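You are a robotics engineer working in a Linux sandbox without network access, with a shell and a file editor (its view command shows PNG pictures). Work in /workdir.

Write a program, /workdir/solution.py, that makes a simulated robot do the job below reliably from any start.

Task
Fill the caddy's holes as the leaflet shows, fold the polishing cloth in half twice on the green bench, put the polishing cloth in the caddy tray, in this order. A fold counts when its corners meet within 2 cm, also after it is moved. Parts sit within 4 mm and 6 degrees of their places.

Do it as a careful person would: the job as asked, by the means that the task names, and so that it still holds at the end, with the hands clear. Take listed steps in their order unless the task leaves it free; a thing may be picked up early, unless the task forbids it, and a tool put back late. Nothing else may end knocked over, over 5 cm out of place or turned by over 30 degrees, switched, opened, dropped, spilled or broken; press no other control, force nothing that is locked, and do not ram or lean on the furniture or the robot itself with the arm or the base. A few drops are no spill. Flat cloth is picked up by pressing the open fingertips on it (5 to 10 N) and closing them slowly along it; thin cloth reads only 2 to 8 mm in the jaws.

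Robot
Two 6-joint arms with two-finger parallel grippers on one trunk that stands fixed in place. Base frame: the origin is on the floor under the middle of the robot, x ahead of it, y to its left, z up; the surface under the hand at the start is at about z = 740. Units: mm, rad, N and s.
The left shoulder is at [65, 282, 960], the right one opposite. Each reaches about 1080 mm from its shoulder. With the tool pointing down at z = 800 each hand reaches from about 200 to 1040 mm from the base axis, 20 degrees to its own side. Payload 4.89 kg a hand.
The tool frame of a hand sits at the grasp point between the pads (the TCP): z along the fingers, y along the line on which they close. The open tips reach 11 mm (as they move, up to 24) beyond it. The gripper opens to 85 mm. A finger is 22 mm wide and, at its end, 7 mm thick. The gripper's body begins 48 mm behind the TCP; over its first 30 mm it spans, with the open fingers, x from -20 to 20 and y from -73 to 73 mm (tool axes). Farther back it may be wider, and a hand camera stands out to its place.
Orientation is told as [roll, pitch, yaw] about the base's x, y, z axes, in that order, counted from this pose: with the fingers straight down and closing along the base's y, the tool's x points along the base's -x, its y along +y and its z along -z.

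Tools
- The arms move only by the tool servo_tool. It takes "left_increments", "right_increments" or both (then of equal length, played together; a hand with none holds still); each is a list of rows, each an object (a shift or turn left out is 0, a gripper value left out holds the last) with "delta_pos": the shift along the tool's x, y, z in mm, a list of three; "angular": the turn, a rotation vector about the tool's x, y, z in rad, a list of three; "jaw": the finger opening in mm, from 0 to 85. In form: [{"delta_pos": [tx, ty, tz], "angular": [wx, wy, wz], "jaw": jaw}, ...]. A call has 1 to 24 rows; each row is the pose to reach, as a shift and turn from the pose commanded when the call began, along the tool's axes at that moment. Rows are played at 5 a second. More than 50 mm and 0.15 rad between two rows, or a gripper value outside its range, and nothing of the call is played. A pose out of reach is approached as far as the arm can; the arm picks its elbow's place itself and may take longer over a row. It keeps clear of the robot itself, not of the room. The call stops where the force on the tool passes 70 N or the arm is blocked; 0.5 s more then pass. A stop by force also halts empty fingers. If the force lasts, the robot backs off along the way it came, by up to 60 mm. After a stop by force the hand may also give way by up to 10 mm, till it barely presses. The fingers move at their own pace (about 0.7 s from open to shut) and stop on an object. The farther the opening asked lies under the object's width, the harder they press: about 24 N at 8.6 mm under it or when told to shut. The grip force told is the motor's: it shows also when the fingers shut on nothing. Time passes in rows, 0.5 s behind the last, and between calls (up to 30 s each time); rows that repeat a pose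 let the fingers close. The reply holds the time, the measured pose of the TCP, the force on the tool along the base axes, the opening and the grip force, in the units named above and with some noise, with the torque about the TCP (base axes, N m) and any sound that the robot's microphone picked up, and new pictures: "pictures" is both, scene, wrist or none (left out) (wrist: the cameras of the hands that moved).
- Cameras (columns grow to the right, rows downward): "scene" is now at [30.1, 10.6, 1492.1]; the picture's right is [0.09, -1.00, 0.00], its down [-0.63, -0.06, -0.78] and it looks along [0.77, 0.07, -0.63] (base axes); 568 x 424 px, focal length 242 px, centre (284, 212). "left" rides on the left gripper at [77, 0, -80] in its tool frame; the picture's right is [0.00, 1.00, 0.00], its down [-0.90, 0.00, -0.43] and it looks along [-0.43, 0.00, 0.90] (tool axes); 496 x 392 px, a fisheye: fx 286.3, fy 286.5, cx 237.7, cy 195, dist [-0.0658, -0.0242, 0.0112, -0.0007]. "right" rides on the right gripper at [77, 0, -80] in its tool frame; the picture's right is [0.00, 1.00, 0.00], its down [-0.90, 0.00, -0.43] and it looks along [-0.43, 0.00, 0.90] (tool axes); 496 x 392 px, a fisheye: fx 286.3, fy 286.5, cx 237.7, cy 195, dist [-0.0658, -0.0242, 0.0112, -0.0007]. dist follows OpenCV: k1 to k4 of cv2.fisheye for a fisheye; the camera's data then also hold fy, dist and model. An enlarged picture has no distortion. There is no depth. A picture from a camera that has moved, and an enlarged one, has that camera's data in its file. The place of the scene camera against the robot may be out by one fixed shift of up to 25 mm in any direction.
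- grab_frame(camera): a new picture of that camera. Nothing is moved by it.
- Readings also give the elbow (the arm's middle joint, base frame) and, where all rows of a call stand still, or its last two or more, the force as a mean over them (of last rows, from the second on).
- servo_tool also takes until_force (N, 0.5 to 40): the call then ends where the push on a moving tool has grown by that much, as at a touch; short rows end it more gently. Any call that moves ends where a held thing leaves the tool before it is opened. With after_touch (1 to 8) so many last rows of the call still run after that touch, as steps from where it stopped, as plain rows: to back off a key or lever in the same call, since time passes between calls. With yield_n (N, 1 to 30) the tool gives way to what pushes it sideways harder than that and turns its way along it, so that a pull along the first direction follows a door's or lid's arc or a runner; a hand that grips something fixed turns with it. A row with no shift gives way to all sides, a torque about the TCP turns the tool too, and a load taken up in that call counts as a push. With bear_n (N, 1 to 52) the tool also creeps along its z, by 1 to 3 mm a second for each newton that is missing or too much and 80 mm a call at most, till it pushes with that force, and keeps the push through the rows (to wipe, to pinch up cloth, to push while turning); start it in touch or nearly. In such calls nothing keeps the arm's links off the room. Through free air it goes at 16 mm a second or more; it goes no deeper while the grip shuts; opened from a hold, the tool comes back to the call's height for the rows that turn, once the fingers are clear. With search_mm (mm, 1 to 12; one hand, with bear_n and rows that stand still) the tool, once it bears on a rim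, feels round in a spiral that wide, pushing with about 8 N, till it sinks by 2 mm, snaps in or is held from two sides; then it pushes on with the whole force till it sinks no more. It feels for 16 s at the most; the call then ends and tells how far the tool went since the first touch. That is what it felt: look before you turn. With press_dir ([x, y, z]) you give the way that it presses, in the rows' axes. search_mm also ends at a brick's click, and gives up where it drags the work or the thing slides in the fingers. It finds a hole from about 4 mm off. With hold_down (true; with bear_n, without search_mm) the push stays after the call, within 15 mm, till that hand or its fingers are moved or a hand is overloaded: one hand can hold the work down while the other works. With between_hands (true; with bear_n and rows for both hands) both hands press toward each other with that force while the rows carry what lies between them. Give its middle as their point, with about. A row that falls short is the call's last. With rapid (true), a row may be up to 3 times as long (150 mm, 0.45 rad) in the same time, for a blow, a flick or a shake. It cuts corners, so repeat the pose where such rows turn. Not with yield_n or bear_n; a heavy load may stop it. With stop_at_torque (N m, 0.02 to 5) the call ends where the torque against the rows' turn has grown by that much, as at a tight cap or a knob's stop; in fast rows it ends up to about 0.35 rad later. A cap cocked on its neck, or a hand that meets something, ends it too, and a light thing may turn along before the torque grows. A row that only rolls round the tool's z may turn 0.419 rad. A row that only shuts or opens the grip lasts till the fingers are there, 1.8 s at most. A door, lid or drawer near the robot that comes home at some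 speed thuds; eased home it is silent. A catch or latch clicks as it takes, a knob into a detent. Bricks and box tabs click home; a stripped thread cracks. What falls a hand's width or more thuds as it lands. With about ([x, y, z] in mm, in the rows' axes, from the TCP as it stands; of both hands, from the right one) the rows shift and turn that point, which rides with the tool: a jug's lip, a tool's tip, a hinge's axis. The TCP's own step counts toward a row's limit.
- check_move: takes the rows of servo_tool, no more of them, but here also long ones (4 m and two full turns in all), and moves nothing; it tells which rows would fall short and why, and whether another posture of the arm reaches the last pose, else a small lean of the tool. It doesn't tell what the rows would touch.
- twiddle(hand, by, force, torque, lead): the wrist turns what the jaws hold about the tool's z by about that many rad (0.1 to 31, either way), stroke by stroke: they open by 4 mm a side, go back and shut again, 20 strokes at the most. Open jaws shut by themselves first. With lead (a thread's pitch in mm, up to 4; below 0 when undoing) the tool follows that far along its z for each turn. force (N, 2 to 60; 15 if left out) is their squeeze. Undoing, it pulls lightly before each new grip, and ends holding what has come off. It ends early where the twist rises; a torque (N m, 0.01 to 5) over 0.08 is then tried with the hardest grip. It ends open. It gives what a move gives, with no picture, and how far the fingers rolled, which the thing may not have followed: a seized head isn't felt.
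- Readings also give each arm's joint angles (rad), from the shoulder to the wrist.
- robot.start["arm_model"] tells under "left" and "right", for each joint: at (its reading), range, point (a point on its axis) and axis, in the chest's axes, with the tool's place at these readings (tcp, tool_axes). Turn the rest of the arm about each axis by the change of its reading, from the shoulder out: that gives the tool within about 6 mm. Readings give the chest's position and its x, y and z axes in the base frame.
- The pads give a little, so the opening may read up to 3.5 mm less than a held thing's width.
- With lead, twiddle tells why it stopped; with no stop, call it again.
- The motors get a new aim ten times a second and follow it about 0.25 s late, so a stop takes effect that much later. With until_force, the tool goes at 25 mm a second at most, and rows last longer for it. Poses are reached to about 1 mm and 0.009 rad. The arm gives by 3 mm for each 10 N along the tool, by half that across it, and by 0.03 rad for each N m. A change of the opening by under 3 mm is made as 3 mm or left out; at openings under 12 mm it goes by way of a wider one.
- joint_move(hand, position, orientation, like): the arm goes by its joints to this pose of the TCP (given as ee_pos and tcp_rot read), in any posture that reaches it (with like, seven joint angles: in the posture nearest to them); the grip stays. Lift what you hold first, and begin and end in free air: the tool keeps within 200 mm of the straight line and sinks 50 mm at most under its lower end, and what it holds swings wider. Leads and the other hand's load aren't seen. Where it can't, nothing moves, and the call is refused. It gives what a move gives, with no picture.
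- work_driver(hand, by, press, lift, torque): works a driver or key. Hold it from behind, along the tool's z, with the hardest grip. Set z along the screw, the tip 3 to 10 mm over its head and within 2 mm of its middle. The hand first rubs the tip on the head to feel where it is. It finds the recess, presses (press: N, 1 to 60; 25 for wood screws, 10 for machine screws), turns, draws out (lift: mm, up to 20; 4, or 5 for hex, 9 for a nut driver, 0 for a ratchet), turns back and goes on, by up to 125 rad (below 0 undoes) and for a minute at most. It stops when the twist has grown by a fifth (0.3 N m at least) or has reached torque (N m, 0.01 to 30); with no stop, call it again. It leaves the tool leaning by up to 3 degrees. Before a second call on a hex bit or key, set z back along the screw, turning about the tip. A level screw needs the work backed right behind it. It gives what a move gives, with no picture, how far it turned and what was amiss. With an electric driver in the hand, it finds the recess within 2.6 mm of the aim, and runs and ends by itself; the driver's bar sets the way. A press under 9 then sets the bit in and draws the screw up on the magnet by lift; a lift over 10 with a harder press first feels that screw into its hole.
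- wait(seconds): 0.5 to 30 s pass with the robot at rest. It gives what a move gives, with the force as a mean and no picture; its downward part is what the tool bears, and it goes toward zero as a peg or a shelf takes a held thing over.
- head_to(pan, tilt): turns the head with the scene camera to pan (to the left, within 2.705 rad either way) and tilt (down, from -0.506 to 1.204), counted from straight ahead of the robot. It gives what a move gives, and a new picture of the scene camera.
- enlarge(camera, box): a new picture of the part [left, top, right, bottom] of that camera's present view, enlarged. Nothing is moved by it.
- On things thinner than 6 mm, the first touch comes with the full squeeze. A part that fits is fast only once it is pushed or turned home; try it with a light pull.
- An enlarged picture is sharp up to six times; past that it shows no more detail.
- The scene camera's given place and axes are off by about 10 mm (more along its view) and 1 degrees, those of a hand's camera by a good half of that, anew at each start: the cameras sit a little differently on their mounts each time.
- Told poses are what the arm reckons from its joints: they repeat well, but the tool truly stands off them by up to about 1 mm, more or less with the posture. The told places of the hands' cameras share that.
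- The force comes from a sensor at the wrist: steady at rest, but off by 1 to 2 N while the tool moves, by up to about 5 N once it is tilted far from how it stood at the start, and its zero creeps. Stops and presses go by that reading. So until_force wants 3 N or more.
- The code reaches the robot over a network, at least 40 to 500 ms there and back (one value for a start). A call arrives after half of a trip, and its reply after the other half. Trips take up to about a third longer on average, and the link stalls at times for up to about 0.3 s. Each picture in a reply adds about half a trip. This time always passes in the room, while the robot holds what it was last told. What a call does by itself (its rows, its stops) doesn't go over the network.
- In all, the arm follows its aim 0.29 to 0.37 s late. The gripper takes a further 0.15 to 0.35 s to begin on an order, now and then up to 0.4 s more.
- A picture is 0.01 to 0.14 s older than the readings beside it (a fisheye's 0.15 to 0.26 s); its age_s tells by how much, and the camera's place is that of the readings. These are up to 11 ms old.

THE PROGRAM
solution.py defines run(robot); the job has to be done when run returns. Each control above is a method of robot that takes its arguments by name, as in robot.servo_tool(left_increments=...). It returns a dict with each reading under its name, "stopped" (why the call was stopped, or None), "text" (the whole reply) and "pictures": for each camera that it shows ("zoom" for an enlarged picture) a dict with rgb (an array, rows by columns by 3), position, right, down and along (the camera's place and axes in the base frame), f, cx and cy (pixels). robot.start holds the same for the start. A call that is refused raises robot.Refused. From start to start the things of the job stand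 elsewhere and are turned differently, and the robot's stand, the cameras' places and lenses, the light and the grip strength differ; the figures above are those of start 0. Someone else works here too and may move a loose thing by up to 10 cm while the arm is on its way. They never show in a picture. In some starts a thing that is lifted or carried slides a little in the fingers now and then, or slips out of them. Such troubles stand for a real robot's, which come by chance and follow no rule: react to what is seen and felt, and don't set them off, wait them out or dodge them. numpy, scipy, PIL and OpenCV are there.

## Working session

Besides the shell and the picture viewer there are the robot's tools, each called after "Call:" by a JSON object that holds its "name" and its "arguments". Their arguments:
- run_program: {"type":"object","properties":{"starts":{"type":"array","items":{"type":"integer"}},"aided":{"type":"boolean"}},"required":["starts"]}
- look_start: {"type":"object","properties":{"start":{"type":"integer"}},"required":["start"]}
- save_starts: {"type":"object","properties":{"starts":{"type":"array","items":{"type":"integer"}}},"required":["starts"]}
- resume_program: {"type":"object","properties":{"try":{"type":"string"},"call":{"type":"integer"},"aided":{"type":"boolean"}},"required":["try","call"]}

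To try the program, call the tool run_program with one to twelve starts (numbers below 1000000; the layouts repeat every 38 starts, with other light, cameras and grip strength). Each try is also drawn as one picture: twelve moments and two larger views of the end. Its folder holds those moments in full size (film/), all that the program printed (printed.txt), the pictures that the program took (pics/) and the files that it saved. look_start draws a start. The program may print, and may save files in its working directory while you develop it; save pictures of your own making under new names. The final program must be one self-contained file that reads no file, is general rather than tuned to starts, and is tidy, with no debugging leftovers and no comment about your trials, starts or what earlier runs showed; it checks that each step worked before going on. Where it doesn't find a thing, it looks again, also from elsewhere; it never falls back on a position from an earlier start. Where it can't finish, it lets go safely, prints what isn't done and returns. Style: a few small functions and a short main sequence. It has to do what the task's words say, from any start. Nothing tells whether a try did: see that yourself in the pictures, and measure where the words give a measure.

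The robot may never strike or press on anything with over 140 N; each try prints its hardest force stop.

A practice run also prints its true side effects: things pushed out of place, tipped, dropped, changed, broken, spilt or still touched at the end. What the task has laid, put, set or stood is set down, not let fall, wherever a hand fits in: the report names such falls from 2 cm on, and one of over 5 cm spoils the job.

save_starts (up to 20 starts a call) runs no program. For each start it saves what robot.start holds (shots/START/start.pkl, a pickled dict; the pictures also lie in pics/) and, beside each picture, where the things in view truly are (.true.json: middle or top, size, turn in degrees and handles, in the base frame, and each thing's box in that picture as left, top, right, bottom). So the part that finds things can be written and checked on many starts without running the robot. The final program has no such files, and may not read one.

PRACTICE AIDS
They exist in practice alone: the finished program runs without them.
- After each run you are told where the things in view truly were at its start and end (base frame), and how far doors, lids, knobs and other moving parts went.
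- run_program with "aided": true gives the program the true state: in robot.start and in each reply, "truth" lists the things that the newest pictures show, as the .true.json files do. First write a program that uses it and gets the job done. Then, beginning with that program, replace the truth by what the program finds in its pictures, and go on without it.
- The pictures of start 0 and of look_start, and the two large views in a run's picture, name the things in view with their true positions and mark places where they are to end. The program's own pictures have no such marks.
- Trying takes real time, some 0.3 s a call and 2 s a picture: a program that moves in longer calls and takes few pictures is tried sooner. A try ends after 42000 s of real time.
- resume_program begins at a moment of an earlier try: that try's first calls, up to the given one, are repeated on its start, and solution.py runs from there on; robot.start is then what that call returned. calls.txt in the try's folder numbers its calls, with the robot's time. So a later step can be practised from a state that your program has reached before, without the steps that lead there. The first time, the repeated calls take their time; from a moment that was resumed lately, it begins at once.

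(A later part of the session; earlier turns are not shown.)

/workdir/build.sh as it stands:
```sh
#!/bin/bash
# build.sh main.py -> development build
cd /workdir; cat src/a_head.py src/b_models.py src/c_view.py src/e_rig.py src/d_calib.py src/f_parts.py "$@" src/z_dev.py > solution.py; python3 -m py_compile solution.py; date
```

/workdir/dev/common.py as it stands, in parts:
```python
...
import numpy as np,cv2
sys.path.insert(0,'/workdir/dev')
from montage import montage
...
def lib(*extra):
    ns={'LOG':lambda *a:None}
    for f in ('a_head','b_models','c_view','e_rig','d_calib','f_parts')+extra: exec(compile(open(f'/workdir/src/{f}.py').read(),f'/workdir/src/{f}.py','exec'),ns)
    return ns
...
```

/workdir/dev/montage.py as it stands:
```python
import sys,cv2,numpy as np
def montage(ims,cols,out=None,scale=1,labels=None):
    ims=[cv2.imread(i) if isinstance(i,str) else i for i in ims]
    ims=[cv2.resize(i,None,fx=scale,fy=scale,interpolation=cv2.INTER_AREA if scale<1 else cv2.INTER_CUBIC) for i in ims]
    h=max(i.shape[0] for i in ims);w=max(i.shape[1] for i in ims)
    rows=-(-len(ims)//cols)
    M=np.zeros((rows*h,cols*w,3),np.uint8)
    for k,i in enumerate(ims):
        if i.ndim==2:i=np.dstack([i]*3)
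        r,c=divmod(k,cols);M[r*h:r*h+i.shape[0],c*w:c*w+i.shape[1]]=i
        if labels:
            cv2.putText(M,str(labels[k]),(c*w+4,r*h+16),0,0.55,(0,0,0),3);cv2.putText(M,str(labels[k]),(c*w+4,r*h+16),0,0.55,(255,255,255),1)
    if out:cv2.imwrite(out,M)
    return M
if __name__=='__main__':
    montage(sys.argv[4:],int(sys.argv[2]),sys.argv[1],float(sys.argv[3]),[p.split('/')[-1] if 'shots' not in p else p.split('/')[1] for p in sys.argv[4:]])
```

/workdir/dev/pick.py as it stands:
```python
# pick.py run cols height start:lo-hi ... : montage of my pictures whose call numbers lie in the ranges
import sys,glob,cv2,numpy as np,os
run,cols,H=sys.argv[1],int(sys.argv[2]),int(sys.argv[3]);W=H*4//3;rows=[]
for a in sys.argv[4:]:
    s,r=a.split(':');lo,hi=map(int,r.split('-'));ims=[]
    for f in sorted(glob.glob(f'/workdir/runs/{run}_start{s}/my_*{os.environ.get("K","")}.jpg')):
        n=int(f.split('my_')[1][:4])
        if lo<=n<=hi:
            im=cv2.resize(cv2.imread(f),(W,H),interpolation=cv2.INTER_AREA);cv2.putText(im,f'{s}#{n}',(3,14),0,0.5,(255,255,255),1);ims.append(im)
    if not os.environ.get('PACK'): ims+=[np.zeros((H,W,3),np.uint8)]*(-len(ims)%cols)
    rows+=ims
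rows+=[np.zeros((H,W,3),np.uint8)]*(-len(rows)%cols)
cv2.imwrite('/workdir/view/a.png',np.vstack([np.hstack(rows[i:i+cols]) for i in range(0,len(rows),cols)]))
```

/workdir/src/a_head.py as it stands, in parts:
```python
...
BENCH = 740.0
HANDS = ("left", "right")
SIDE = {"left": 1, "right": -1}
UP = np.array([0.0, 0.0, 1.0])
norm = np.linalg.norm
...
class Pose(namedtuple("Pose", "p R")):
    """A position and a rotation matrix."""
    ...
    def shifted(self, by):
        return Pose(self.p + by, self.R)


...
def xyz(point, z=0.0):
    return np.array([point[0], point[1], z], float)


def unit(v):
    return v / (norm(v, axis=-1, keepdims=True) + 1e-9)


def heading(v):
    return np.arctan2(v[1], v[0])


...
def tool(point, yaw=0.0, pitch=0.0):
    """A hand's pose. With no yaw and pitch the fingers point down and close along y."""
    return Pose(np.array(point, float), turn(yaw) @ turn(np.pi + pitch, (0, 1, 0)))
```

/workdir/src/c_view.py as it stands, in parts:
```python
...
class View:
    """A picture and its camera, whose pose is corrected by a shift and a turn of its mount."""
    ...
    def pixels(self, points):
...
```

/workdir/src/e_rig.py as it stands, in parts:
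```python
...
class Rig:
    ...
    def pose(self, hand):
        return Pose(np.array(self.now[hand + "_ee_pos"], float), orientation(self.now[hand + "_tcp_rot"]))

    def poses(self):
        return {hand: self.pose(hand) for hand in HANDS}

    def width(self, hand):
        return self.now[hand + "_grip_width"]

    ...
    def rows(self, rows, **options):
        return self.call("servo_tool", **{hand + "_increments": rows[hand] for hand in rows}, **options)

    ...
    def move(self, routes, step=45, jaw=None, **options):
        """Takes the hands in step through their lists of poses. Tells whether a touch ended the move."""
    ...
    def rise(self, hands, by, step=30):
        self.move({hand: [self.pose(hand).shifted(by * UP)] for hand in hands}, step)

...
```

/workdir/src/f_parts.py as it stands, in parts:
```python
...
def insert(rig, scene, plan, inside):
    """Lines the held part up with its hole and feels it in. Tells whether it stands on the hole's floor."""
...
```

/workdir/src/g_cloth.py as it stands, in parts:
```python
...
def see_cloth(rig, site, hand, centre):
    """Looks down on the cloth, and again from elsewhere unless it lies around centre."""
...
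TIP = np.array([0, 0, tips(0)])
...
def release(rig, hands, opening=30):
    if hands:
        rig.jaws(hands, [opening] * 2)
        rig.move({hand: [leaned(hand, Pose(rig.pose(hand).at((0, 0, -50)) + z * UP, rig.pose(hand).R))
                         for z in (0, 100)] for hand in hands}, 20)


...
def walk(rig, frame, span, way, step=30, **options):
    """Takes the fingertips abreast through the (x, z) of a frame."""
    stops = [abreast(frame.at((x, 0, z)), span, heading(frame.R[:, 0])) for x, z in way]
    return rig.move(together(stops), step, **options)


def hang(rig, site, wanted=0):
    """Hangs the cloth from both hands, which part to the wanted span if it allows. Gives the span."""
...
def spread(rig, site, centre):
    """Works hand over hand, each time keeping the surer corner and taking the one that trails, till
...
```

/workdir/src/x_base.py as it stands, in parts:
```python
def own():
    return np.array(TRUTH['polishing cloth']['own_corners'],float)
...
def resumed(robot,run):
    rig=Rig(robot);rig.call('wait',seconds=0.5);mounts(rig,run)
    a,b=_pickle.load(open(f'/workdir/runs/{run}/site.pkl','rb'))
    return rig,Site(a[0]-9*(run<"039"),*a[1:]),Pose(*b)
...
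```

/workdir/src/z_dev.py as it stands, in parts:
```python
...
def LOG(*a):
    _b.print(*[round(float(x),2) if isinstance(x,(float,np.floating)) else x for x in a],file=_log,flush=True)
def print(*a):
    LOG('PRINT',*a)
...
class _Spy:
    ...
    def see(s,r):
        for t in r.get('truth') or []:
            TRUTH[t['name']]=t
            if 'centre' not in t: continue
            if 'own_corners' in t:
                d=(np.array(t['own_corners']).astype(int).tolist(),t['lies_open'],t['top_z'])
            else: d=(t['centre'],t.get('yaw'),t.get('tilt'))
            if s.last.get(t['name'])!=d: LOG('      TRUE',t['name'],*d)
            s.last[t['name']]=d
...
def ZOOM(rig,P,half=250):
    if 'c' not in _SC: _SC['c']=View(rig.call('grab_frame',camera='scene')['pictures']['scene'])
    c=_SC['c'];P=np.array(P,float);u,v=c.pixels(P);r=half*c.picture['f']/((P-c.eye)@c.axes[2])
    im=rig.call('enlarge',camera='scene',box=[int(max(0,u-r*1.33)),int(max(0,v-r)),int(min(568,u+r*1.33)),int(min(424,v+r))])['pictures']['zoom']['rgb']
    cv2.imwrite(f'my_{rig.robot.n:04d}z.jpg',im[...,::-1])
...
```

```bash
cd /workdir; python3 dev/f1.py 067 070 | cut -c1-170; sed -n '/^def first_fold/,/^def berth/p' old/g_cloth_v13.py; python3 dev/offs.py 064 065 066; cat dev/f2.py | head -3; python3 dev/f2.py 070 | cut -c1-220; python3 dev/cl.py 070
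```

```text
 2 L [0. 0.] w1.7 air (-14  13 -15) | (-19  12   2)(-68  20) | (-48  11   6)(-99  12) | (-52  14   2)(-100  11) z 1.3999999999999773 F [ 0.6 -0.2  5.2]
 2 R [0. 0.] w1.7 air ( -4  15 -12) | ( -7   6   1)(-25   8) | (-16   4   3)(-17  15) | (-15   4   5)(-17  15) z 0.8999999999999773 F [-0.1  1.3  5.5]
 4 L [0. 0.] w1.6 air ( -8  14 -13) | (-14  14   2)(-42  22) | (-41  12   2)(-58  21) | (-40  17   3)(-56  20) z 1.2000000000000455 F [1.3 0.1 4.1]
 4 R [-1.  0.] w1.6 air ( -1  15 -11) | ( -0  18   1)(-26  23) | (-32  19   1)(-41  24) | (-32  18   2)(-41  24) z 0.6000000000000227 F [-0.2  1.2  6.1]
 6 L [0. 0.] w1.2 air ( -9  21  12) | (-10  19  18)(-19  18) | (-11  23   9)(-20  17) | (-12  25   4)(-20  19) z 1.2999999999999545 F [0.9 0.  4.2]
 6 R [0. 0.] w2.0 air ( -6  20 -14) | (-13  20   2)(-43  22) | (-45  19   6)(-53  22) | (-46  19   7)(-54  22) z 1.5 F [ 0.8 -0.4  5.1]
 7 L [0. 0.] w1.9 air (-15  15 -11) | (-17  16   2)(-50  27) | (-38  12   1)(-55  28) | (-37  13   3)(-55  28) z 1.0 F [0.8 0.  3.4]
 7 R [ 0. -1.] w1.6 air (-12  20   9) | (-12  22   8)(-23  14) | (-16  15   8)(-25  11) | (-18  14   6)(-26  11) z 1.1000000000000227 F [ 1.9 -0.1  4.6]
11 L [0. 0.] w2.0 air ( -9  23 -10) | (-13  22   2)(-35  17) | (-43  22   3)(-44  19) | (-44  21   5)(-44  18) z 1.2999999999999545 F [ 0.2 -0.4  4.1]
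11 R [0. 0.] w2.0 air (-10  24 -11) | (-13  25   8)(-27  21) | (-38  25   1)(-38  22) | (-38  23   2)(-36  23) z 1.0 F [0.9 0.  3.2]
13 L [0. 0.] w1.7 air (  0  21  -1) | ( -0  21   6)(-25  16) | (-29  22   1)(-36  18) | (-33  19   4)(-35  18) z 1.7000000000000455 F [ 0.5 -0.1  4.5]
13 R [0. 0.] w2.0 air (-10  14  -8) | (-12  14   3)(-34  26) | (-40  13   2)(-47  26) | (-42  12   4)(-47  25) z 1.3999999999999773 F [ 1.3 -0.1  5.4]
13 L [0. 0.] w1.7 air (-11   9 -25) | (  1  17   6)(-26  20) | (  7  16   1)(-27  21) | (  1  18   5)(-27  21) z 1.1000000000000227 F [ 0.2 -0.8  3.9]
13 R [ 0. -1.] w1.7 air (-13  11  -8) | (-12  13   2)(-32  21) | (-43  11   1)(-46  20) | (-41  11   2)(-46  20) z 1.2000000000000455 F [ 0.9 -0.3  5.4]
14 L [0. 0.] w1.6 air ( -7   8 -28) | ( 10  17   5)(-24  24) | (  9  18   1)(-25  24) | (  4  20   6)(-24  25) z 2.2999999999999545 F [0.4 0.6 0.8]
14 R [ 0. -1.] w1.6 air (-11  14  -7) | (-12  14   8)(-23  23) | (-38  13   1)(-34  24) | (-36  15   4)(-33  23) z 0.20000000000004547 F [-0.4  1.3  5.2]
15 L [0. 0.] w2.0 air ( -0  24   2) | ( -3  23   8)(-26  18) | (-28  21   1)(-34  16) | (-33  18   3)(-34  17) z 1.2999999999999545 F [ 1.  -1.2  4.7]
15 R [0. 0.] w1.7 air (-13  10  -6) | (-14   8   4)(-26  18) | (-24  -2   4)(-29  15) | (-31   8   1)(-29  16) z 1.1000000000000227 F [ 0.2 -0.2  4.4]
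16 L [0. 0.] w0.6 air (-13  16 -20) | (-18  21   4)(-29  22) | (-25  21   2)(-34  22) | (-26  21   4)(-34  22) z 1.0 F [ 1.7 -0.1  4.9]
16 R [0. 0.] w1.6 air ( -0  20   2) | ( -0  20   8)(-19  21) | (-22  20   3)(-27  20) | (-25  20   5)(-26  21) z 0.5 F [ 1.8 -0.6  4.2]
 0 L [0. 0.] w1.7 air (-12  12 -11) | (-15   6   1)(-20  28) | (-21  -2   3)(-23  28) | (-38   8   1)(-23  28) z 1.8999999999999773 F [ 1.4 -0.4  4. ]
 0 R [0. 0.] w2.3 air ( -0  17  -2) | ( -1  18   3)(-34  17) | (-20  22   2)(-38  18) | (-27  22   4)(-39  18) z 1.5 F [1.8 0.  4.9]
 5 L [0. 0.] w1.9 air ( -2  23   2) | ( -3  23   8)(-27  22) | (-18  22   9)(-29  23) | (-18  23   3)(-28  24) z 2.0 F [ 1.2 -1.   4.4]
 5 R [0. 0.] w1.9 air ( -8  17 -11) | (-12  19   2)(-25  25) | (-42  17   4)(-51  25) | (-44  18   4)(-52  24) z 1.2999999999999545 F [ 1.  -0.3  3.9]
18 L [0. 0.] w1.9 air (-13  17  -7) | (-15  16   5)(-28  32) | (-43  13   7)(-56  33) | (-45  15   6)(-58  31) z 0.7999999999999545 F [1.5 0.4 4.4]
18 R [0. 0.] w1.9 air ( -2  22  -0) | ( -1  23   6)(-24  10) | (-16  21   2)(-24  11) | (-19  20   2)(-24  13) z 1.6000000000000227 F [2.9 0.2 5.5]
18 L [0. 0.] w1.6 air (-23  42   5) | (-26  39  12)(-27  37) | (-37  34  12)(-26  37) | (-37  37  11)(-27  37) z 1.8999999999999773 F [1.7 0.3 5. ]
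18 R [0. 0.] w1.6 air (-18  -9 -20) | ( -8 -31   2)(-28  37) | (-16 -33   2)(-30  37) | (-16 -33   2)(-29  38) z 0.6000000000000227 F [2.2 0.7 4.6]
19 L [1. 0.] w2.0 air ( -3  18 -20) | (-12  15   1)(-26  23) | (-38   7   1)(-36  22) | (-39   7   1)(-37  20) z 1.6000000000000227 F [0.9 0.4 4.2]
19 R [0. 0.] w1.6 air ( -9  10 -11) | (-14   8   3)(-26  20) | (-19   5   5)(-25  20) | (-23   6   6)(-25  23) z 0.8999999999999773 F [0.8 0.5 5. ]
def first_fold(rig, site, edge):
    """Hangs the cloth by its near edge, draws half of it onto the bench, aslant, and lays the held
    corners on the free ones. Gives the frame between these."""
    left, right, goal = edge["left"].p, edge["right"].p, np.array([site.front - OVERHANG, site.right + 170, BENCH])
    slide(rig, {hand: corner.p + 80 * corner.inward for hand, corner in edge.items()}, (left + right) / 2, goal,
          np.pi / 2 - heading(left - right))
    for hand, side in SIDE.items():
        clamp(rig, site, hand, Corner(goal + (0, side * CLOTH / 2, 0), turn(-side * np.pi / 4)[:, 0]))
    ZOOM(rig, goal + (100, 0, 0), 170)
    span = hang(rig, site)
    frame = Pose(np.array([site.front + 105, site.right + 205, BENCH]), turn(-np.pi / 6))
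    walk(rig, frame, span, ((-235, CLOTH + 15), (-235, 210), (105, 210), (195, 125), (120, 115), (85, 80)), 25)
    ZOOM(rig, frame.at((60, 0, 20)), 150)
    frame = free_end(rig, site, frame, 60)[1]
    walk(rig, frame, span, [(55, 45)], 15)
    free, frame = free_end(rig, site, frame, 25)
    rig.move({hand: [leaned(hand, holding(Pose(free[hand].p + frame.R @ (x, 0, z), frame.R @ turn(-side * np.pi / 4)),
                                          rig.grips[hand])) for x, z in ((20, 35), (6, 14))]
              for hand, side in SIDE.items()}, 12)
    ZOOM(rig, frame.at((60, 0, 0)), 130)
    release(rig, HANDS, 15)
    ZOOM(rig, frame.at((60, 0, 0)), 130)
    return frame


def second_fold(rig, site, frame):
    """Turns the folded cloth's right end over onto the left one. Gives the stack of all four corners."""
    sheet = see_folded(rig, site, "left", frame.at((CLOTH / 4, 0, 0)), 1)
    pair = corner_near(sheet, frame.at((0, -CLOTH / 2, 0)), 30)._replace(inward=frame.R @ turn(np.pi / 4)[:, 0])
    pair = slide_out(rig, site, pair, sheet.outline.mean(0), 0.26)
    clamp(rig, site, "left", pair)
    length = CLOTH * turn(np.pi / 4) @ pair.inward
    width = np.cross(length, UP) / 2
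    sheet = see_folded(rig, site, "right", pair.p + (length + width) / 2, 1)
    crease, stack, beyond = (corner_near(sheet, pair.p + way, 60) for way in (width, length, length + width))
    pinch_up(rig, site, "right", crease, hem_pinch, (-14, -8, -2))
    along = unit(beyond.p - crease.p)
    fold(rig, {"left": turned_over(rig, "left", stack.p, along, 18),
               "right": turned_over(rig, "right", beyond.hems["left"].p + 2 * along, along, 16)})
    rig.jaws(["right"], [20, 20])
    rig.move({"right": [leaned("right", rig.pose("right").shifted(x * along + z * UP))
                        for x, z in ((20, 0), (45, 4), (45, 100))]}, 12, jaw=56)
    ZOOM(rig, stack.p + 100 * stack.inward, 110)
    release(rig, ["left"], 15)
    ZOOM(rig, stack.p + 100 * stack.inward, 110)
    return stack


# ---------------------------------------------------------------- stowing the cloth

def tray_route(site, caddy, grip):
    """The right hand's way of trailing the folded cloth along that diagonal of the tray which suits best."""
    options = []
    for angle, skew, steeper in itertools.product((45, 135, 225, 315), (0, -12, 12), (0, 0.2, 0.4, 0.55)):
        frame = joined(caddy, Pose(np.array(TRAY), turn(np.radians(angle + skew))))
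        way = [holding(Pose(frame.at((x, 0, z)), frame.R), grip) for x, z in ((75, 240), (85, 195), (0, 110), (-92, 12))]
        way = [spun(pose, steeper, frame.R[:, 1], (0, 0, tips(0))) for pose in way]
        route = [leaned("right", pose) for pose in way]
        gap = min(clearance("right", pose, 18, site.points) for pose in route)
        options.append((max(12 - gap, 0) + 5 * steeper + abs(skew) / 8 + twist("right", route[-1])
                        + 20 * sum(not reaches("right", pose) for pose in route + way[-1:]), route, angle, skew, steeper, gap))
    LOG('TRAY',*[(round(o[0],1),*o[2:]) for o in sorted(options, key=lambda o: o[0])[:1]])
    return min(options, key=lambda option: option[0])[1]


def stow(rig, site, caddy, stack):
    """Takes the folded cloth by its four corners and lays it in the tray."""
    sheet = see_folded(rig, site, "left", stack.p + 100 * stack.inward, 0.5)
    stack, middle = corner_near(sheet, stack.p, 30), sheet.outline.mean(0)
    stack = slide_out(rig, site, Corner(stack.p, unit(middle - stack.p)), middle, -0.15, OVERHANG + 6)
    clamp(rig, site, "right", stack)
    route = tray_route(site, caddy, rig.grips["right"])
    here = rig.pose("right")
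    lift = [here.shifted(x * stack.inward + z * UP) for x, z in ((0, 30), (100, 180), (100, 340))]
    rig.move({"right": [leaned("right", pose) for pose in lift + [route[0].shifted(100 * UP)]]}, 35)
    ZOOM(rig, route[0].p, 160)
    rig.move({"right": route}, 20)
    release(rig, ["right"], 18)
    ZOOM(rig, caddy.at(TRAY), 110)


def check_stowed(rig, site, caddy):
    sheet = see_cloth(rig, site, "right", caddy.at(TRAY))
    LOG('STOWED',np.abs(caddy.local(sheet.outline) - TRAY)[:, :2].max())
    if np.abs(caddy.local(sheet.outline) - TRAY)[:, :2].max() > 108:
        raise Trouble("the cloth does not lie within the tray")
    if not is_oblong(sheet, 0.5, 0.5):
        raise Trouble("the cloth has not stayed folded")


def pack_cloth(rig, known):
    for _ in range(2):
        scene = survey(rig, known, ())
        site = find_site(scene)
        site = site._replace(front=front_in(rig.view("left"), site, site.right + 170))
        LOG('SITE',*site[:2]);_pickle.dump((tuple(site),tuple(scene.places[CADDY.name])),open('site.pkl','wb'))
        try:
            edge = spread(rig, site, MAP_POINTS[largest(scene.cloth)].mean(0))
            stack = second_fold(rig, site, first_fold(rig, site, edge))
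            stow(rig, site, survey(rig, known, ()).places[CADDY.name], stack)
            return check_stowed(rig, site, survey(rig, known, ()).places[CADDY.name])
        except Trouble as trouble:
            print(f"Trying again: {trouble}")
            set_down(rig, site)
    raise Trouble("the cloth does not lie folded in the tray")


066_0   f1 L( -5   5) R( 15 -14) 
   f1 L( -5   6) R( 10   7)
# f2.py RUN...: moves of the staying pair (L) and of the carried pair (R, from L's first place) call by call in the second fold
import sys,glob,re,ast,numpy as np
f_=lambda v:'('+' '.join(f'{x:.0f}' for x in v+0.01)+')'
070_0    L(3 -1)R(-89 4 145)(-89 -15 133) L(8 1)R(-5 9 37)(-3 -10 26) L(11 1)R(-4 9 35)(-3 -11 23) L(12 3)R(16 17 -3)(17 -5 11)
070_5    L(5 -3)R(-134 4 141)(-133 1 146) L(4 -3)R(-22 13 29)(-14 12 31) L(4 -3)R(-16 17 25)(-12 17 27) L(5 -4)R(-0 25 0)(-5 16 3)
070_18    L(4 -2)R(-111 -9 147)(-111 -16 143) L(6 -1)R(3 -6 29)(4 -12 25) L(6 -1)R(4 -5 26)(9 -13 25) L(6 -1)R(22 17 12)(19 -4 9)
070_19    L(4 -2)R(-116 12 143)(-113 -10 152) L(5 -2)R(-20 14 39)(-0 1 38) L(8 -4)R(-15 19 34)(2 6 37) L(8 -4)R(-3 27 1)(6 13 8)
 0 L (-4 22 -13)(-12 18 -8) | w2.6(-5 22)(-1 43) | w2.3(-6 22)(5 41)
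 5 L (-5 27 4)(-5 17 2) | w2.4(-2 28)(1 27)
 5 R (-18 15 -4)(-15 8 1)(4 34 -8)(-2 23 -1) | w3.1(-19 16)(-16 10)(6 36)(0 32)
18 L (-8 15 -11)(-12 22 -8) | w1.9(-10 16)(-6 22)
18 R (-9 7 0)(-3 -6 3)(-5 32 7)(-19 6 12) | w2.5(-9 7)(-4 -4)(-0 39)(-16 15)
19 L (-3 31 -15)(12 24 -7) | w2.8(-4 36)(19 39 y-4) | w2.4(-5 36)(19 39)
```

```bash
cd /workdir && cat dev/common.py; cat > dev/peer.py <<'E'
import sys;sys.path.insert(0,'/workdir/dev')
from common import *
import glob,pickle
NS=lib('g_cloth');globals().update(NS)
ims=[]
for f in sorted(glob.glob('/workdir/runs/0[67]*/peer_*.pkl')):
    pic,vp,mount,c,length,h,t=pickle.load(open(f,'rb'))
    if (length<1)!=(sys.argv[1]=='2'): continue
    v=View(pic,mount);im=pic['rgb'][...,::-1].copy()
    C=np.array(t['own_corners'],float);fr=Pose(*c)
    for p in C:
        if norm(p-fr.p)<90: cv2.circle(im,tuple(int(x) for x in v.pixels(p)),5,(0,0,255),1)
    im=cv2.resize(im,(440,330),interpolation=cv2.INTER_AREA)
    cv2.putText(im,f.split('/')[3][1:].replace('start',''),(3,18),0,0.6,(255,255,255),1)
    ims.append(im)
print(len(ims),pic['rgb'].shape)
while len(ims)%4: ims.append(0*ims[0])
cv2.imwrite('/workdir/view/a.png',np.vstack([np.hstack(ims[i:i+4]) for i in range(0,len(ims),4)][:4]))
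E
python3 dev/peer.py 2
```

```text
import json,pickle,sys,glob,os
import numpy as np,cv2
sys.path.insert(0,'/workdir/dev')
from montage import montage
np.set_printoptions(precision=2,suppress=True,linewidth=200)
def truth(s):
    T={}
    for c in ['scene','left','right']:
        for t in json.load(open(f'/workdir/shots/{s}/pics/000_{c}.true.json'))['things']: T[t['name']]=t
    return T
def start(s): return pickle.load(open(f'/workdir/shots/{s}/start.pkl','rb'))
def loadpic(p):
    p=p.rsplit('.',1)[0]
    d=json.load(open(p+'.json'))
    d={k:(np.array(v) if isinstance(v,list) else v) for k,v in d.items()}
    d['rgb']=cv2.imread(p+'.png')[...,::-1].copy()
    return d
def project(pic,P):
    d=np.asarray(P,float)-pic['position']
    x,y,z=d@pic['right'],d@pic['down'],d@pic['along']
    if pic.get('model')=='fisheye':
        r=np.hypot(x,y)+1e-9;t=np.arctan2(r,z);k=pic['dist']
        s=t*(1+k[0]*t**2+k[1]*t**4+k[2]*t**6+k[3]*t**8)/r
    else: s=1/np.maximum(z,1e-6)
    return np.stack([pic['cx']+pic['f']*x*s,pic['cy']+pic.get('fy',pic['f'])*y*s],-1)
def ortho(pic,c,half,z,res=1):
    g=np.arange(half,-half,-res)
    X,Y=np.meshgrid(c[0]+g,c[1]+g,indexing='ij')
    uv=project(pic,np.stack([X,Y,np.full_like(X,z)],-1)).astype(np.float32)
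    return cv2.remap(pic['rgb'],uv[...,0],uv[...,1],cv2.INTER_CUBIC)
import re
def picmap(run):
    "call number -> {camera: path}"
    run=run if run.startswith('/') else '/workdir/runs/'+run
    calls=[int(re.match(r'\s*#(\d+)',l)[1]) for l in open(run+'/log.txt') if l.startswith('  #') and ("'pictures'" in l or re.match(r'\s*#\d+ (enlar|grab_|head_)',l))]
    G={}
    for f in sorted(glob.glob(run+'/pics/*.png'),key=lambda f:int(os.path.basename(f).split('_')[0])):
        n,c=os.path.basename(f)[:-4].split('_',1)
        G.setdefault(int(n),{})[c]=f
    return dict(zip(calls,list(G.values())[-len(calls):]))
def lib(*extra):
    ns={'LOG':lambda *a:None}
    for f in ('a_head','b_models','c_view','e_rig','d_calib','f_parts')+extra: exec(compile(open(f'/workdir/src/{f}.py').read(),f'/workdir/src/{f}.py','exec'),ns)
    return ns
def getview(ns,run,n,cam=None):
    m=picmap(run)[n];cam=cam or next(iter(m));M=pickle.load(open(f'/workdir/runs/{run}/mounts.pkl','rb'));h=cam
    if cam=='zoom':
        l=next(l for l in open(f'/workdir/runs/{run}/log.txt') if l.startswith(f'  #{n} '));h=re.search(r"'camera': '(\w+)'",l)[1]
    return ns['View'](loadpic(m[cam]),M.get(h,np.zeros(6)))
12 (496, 496, 3)
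```

View /workdir/view/a.png

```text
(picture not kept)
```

```bash
cd /workdir; grep -h '"""' old/g_cloth_v[1-9].py | sort | uniq -c | sort -n | grep -i -E "fold|mid|crease|tray" | cut -c1-170; head -30 old/x_flip.py | cut -c1-150; for f in e1 e2 x1 x2 x3 x4; do echo "== $f"; grep -E "^def |for a in|#" src/$f.py | cut -c1-160; done; ls; ls NOTES* 2>/dev/null
```

```text
      1     """Folds the open cloth. Gives the stack of all four corners, which juts out over the bench's edge."""
      1     """The poses on which the fingertips carry an edge over a fold."""
      1     """Turns the right end of the folded cloth over onto the left one. Gives the stack of all four corners."""
      8     """Takes the folded cloth by its four corners and lays it in the tray."""
      8     """The right hand's way of trailing the folded cloth along that diagonal of the tray which suits best."""
RUN='050_start0';MODE='one'
def flip_route(rig,hand,source,target,shares,lift=6):
    start=rig.pose(hand);along=unit(xyz(target-source));M=np.eye(3)-2*np.outer(along,along)
    middle=(source+target)/2;tip=np.array([0,0,tips(0)])
    a=start.at(tip);b=xyz(middle+M@(a-middle),BENCH+8+lift)
    rot=Rotation.from_matrix((M@start.R*(1,-1,1))@start.R.T).as_rotvec()
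    out=[]
    for f in shares:
        R=turn(f,rot)@start.R
        p=a+(b-a)*(0.5*f+0.25*(1-np.cos(np.pi*f)))+0.40*norm(b-a)*np.sin(np.pi*f)*UP
        out.append(leaned(hand,Pose(p-R@tip,R)))
    return out
def edge_pinch(rig,hand,point,inward,depth=20,opening=36):
    yaw=heading(inward)-np.pi/2
    pose=tool(xyz(point+(depth-opening/2)*inward,BENCH+3+tips(opening)),yaw)
    rig.move({hand:[pose.shifted(30*UP)]},20,jaw=opening)
    rig.move({hand:[pose]},5,until_force=6)
    rig.rows({hand:[{}]*4},bear_n=7)
    rows=[{'jaw':float(w),'delta_pos':[0,(opening-w)/2,0]} for w in list(np.arange(opening-4,3,-4.))+[0]*4]
    rig.rows({hand:rows},bear_n=7)
def run(robot):
    rig,site,caddy=resumed(robot,RUN)
    C=own();sheet=see_cloth(rig,site,'left',C.mean(0)+(60,-30,0))
    C=own();i=C[:,0].argmin();A=min(sheet.corners,key=lambda k:norm(k.p-C[i]))
    D=min(sheet.corners,key=lambda k:norm(k.p-C[C[:,1].argmax()]))
    u=unit(D.p-A.p);a=np.cross(u,UP)
    clamp(rig,site,'left',A);A=held_frames(rig)['left']
    src={'left':A.p}
    if MODE!='one':
        B=close_look(rig,site,'right',Corner(A.p+a*143,unit(u-a),0));src['right']=B.p
== e1
def run(robot):
== e2
def run(robot):
== x1
def run(robot):
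== x2
def run(robot):
== x3
def peer(rig,hand,P,yaw,elev,dist,half=35):
    # camera at elevation elev over P, looking along yaw
def run(robot):
== x4
def land(rig, free, frame):
def cycle(rig,site,edge,variants):
def run(robot):
__pycache__
build.sh
dev
last.sh
lg.sh
old
pics
runs
shots
solution.py
src
start0
view
zl.sh
zs.sh
```

```bash
cd /workdir && cat > src/x6.py <<'E'
RUN='050_start0'
def sides():
    C=own();k=np.argsort(-C[:,1]);return {h:sorted(q,key=lambda i:C[i,0]) for h,q in zip(HANDS,(k[:2],k[2:]))}
def mid(rig,S,shift,opening,final,bear=7,inset=20,undo=True):
    C=own();poses={};ax={}
    for h,(a,b) in S.items():
        u=ax[h]=unit(xyz(C[b]-C[a]));poses[h]=tool(xyz((C[a]+C[b])/2+shift*u-SIDE[h]*inset*np.cross(UP,u),BENCH+2)+TIP,heading(u)-SIDE[h]*np.pi/2)
    rig.move({h:[p.shifted(20*UP),p] for h,p in poses.items()},25,jaw=opening)
    rig.rows({h:[{}]*6+[{'jaw':float(j)} for j in [*np.arange(2,opening-3,4)[::-1],final,final,final]] for h in HANDS},bear_n=bear)
    rig.rise(HANDS,14)
    C=own();out=[]
    for h,(a,b) in S.items():
        P=rig.pose(h).p;out+=[h,f'near {(P-C[a])@ax[h]:.0f} far {(C[b]-P)@ax[h]:.0f} z{C[[a,b],2]-740} w{rig.width(h)} g{rig.now[h+"_gripper_force"]}']
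    LOG('RESULT',shift,opening,final,bear,*out)
    if undo:
        rig.move({h:[p] for h,p in poses.items()},10)
        rig.rows({h:[{}]*4+[{'jaw':float(j)} for j in [*range(12,opening+12,4),opening+12]] for h in HANDS},bear_n=4)
        rig.rise(HANDS,25)
        C=own();LOG('RESULT      len',*[norm(C[a]-C[b]) for a,b in S.values()])
def run(robot):
    rig,site,caddy=resumed(robot,RUN)
    release(rig,['left'])
    edge=spread(rig,site,own().mean(0));S=sides()
    rig.move({h:[tool(xyz(own()[S[h]].mean(0),BENCH+150),-SIDE[h]*np.pi/2)] for h in HANDS})
    for a in ((0,30,2),(4,30,2),(-4,30,2),(0,22,2),(4,22,2),(-4,22,2),(0,44,2),(4,44,2),(-4,44,2)): mid(rig,S,*a)
    mid(rig,S,0,30,2,undo=False);ZOOM(rig,own().mean(0),170)
    span=hang(rig,site);LOG('RESULT hang',own().tolist())
    frame=Pose(np.array([site.front,site.right+170,BENCH]),np.eye(3))
    walk(rig,frame,span,((-60,170),(-60,80),(110,80),(190,10)),20)
    release(rig,HANDS);LOG('RESULT laid',own().tolist());ZOOM(rig,own().mean(0)+(70,0,0),170)
    see_cloth(rig,site,'left',own().mean(0)+(70,0,0))
E
./build.sh src/g_cloth.py src/x_base.py src/x6.py
```

```text
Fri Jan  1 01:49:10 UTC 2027
```

Call:
{"name": "resume_program", "arguments": {"try": "050_start0", "call": 161, "aided": true}}

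```text
start 0: the program ran to its end; ended at 547 s after 75 calls; force stops 0; side effects: none; picture: runs/071_start0/film.png
truly, at the start (base frame, mm): polishing caddy middle [767.0, -276.0, 754.0], turned -172.0 degrees; shellac bottle middle [718.0, -39.0, 798.0], turned -84.0 degrees; oil dropper middle [851.0, 420.0, 791.0], turned -8.0 degrees; beeswax jar middle [902.0, 326.0, 767.0], turned -168.0 degrees; cork block middle [847.0, 226.0, 762.0], turned -57.0 degrees; polishing cloth middle [637.0, 325.0, 760.0], its own corners [[568.0, 421.0, 741.0], [669.0, 353.0, 741.0], [614.0, 224.0, 741.0], [697.0, 249.0, 746.0]], 18% lying open; green bench top [878.0, 80.0, 740.0], turned -90.0 degrees; caddy tray top [761.0, -238.0, 746.0], turned -172.0 degrees
truly, at the end (base frame, mm): polishing caddy middle [767.0, -276.0, 754.0], turned -172.0 degrees; shellac bottle middle [860.0, -374.0, 804.0], turned -106.0 degrees; oil dropper middle [813.0, -380.0, 797.0], turned -79.0 degrees; beeswax jar middle [757.0, -387.0, 773.0], turned 140.0 degrees; cork block middle [699.0, -395.0, 768.0], turned -172.0 degrees; polishing cloth middle [656.0, 98.0, 744.0], its own corners [[568.0, 254.0, 750.0], [623.0, 204.0, 741.0], [637.0, -58.0, 743.0], [555.0, -38.0, 744.0]], 59% lying open; green bench top [878.0, 80.0, 740.0], turned -90.0 degrees; caddy tray top [761.0, -238.0, 746.0], turned -172.0 degrees
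real 520
```

```bash
cd /workdir; grep -E "RESULT|CRASH|Error" runs/071*/log.txt | cut -c1-190; PACK=1 K='[sz]' python3 dev/pick.py 071 4 300 0:1-80
```

```text
RESULT 0 30 2 7 left near 100 far 88 z[ 1. 17.] w11.9 g0.7 right near 115 far 125 z[ 1. 13.] w2.0 g0.1
RESULT      len 206.62 247.58
RESULT 4 30 2 7 left near 91 far 81 z[ 7. 17.] w2.0 g11.3 right near 120 far 116 z[ 1. 13.] w2.0 g0.0
RESULT      len 186.96 246.45
RESULT -4 30 2 7 left near 66 far 95 z[ 1. 17.] w2.0 g2.7 right near 121 far 124 z[ 1. 13.] w2.3 g0.1
RESULT      len 193.81 248.5
RESULT 0 22 2 7 left near 92 far 85 z[ 1. 17.] w2.3 g0.2 right near 121 far 119 z[ 1. 13.] w2.0 g0.0
RESULT      len 193.6 249.74
RESULT 4 22 2 7 left near 97 far 89 z[ 1. 17.] w2.0 g0.1 right near 127 far 113 z[ 1. 13.] w2.0 g0.0
RESULT      len 200.09 248.94
RESULT -4 22 2 7 left near 102 far 95 z[ 1. 17.] w2.0 g0.1 right near 113 far 121 z[ 1. 13.] w2.0 g0.1
RESULT      len 201.84 249.85
RESULT 0 44 2 7 left near 81 far 83 z[ 1. 17.] w2.6 g2.9 right near 92 far 112 z[ 1. 13.] w2.0 g1.1
RESULT      len 200.78 234.85
RESULT 4 44 2 7 left near 89 far 83 z[ 1. 17.] w10.9 g24.4 right near 110 far 97 z[ 1. 13.] w2.0 g11.1
RESULT      len 203.72 240.24
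RESULT -4 44 2 7 left near 82 far 84 z[ 1. 18.] w2.6 g3.0 right near 96 far 112 z[ 1. 13.] w2.0 g2.3
RESULT      len 204.75 244.0
RESULT 0 30 2 7 left near 86 far 80 z[ 1. 18.] w2.0 g15.3 right near 89 far 118 z[ 1. 13.] w1.7 g2.2
RESULT hang [[575.0, 241.0, 917.0], [534.0, 203.0, 988.0], [532.0, -65.0, 988.0], [604.0, -14.0, 898.0]]
RESULT laid [[568.0, 254.0, 750.0], [623.0, 204.0, 741.0], [637.0, -58.0, 743.0], [555.0, -38.0, 744.0]]
```

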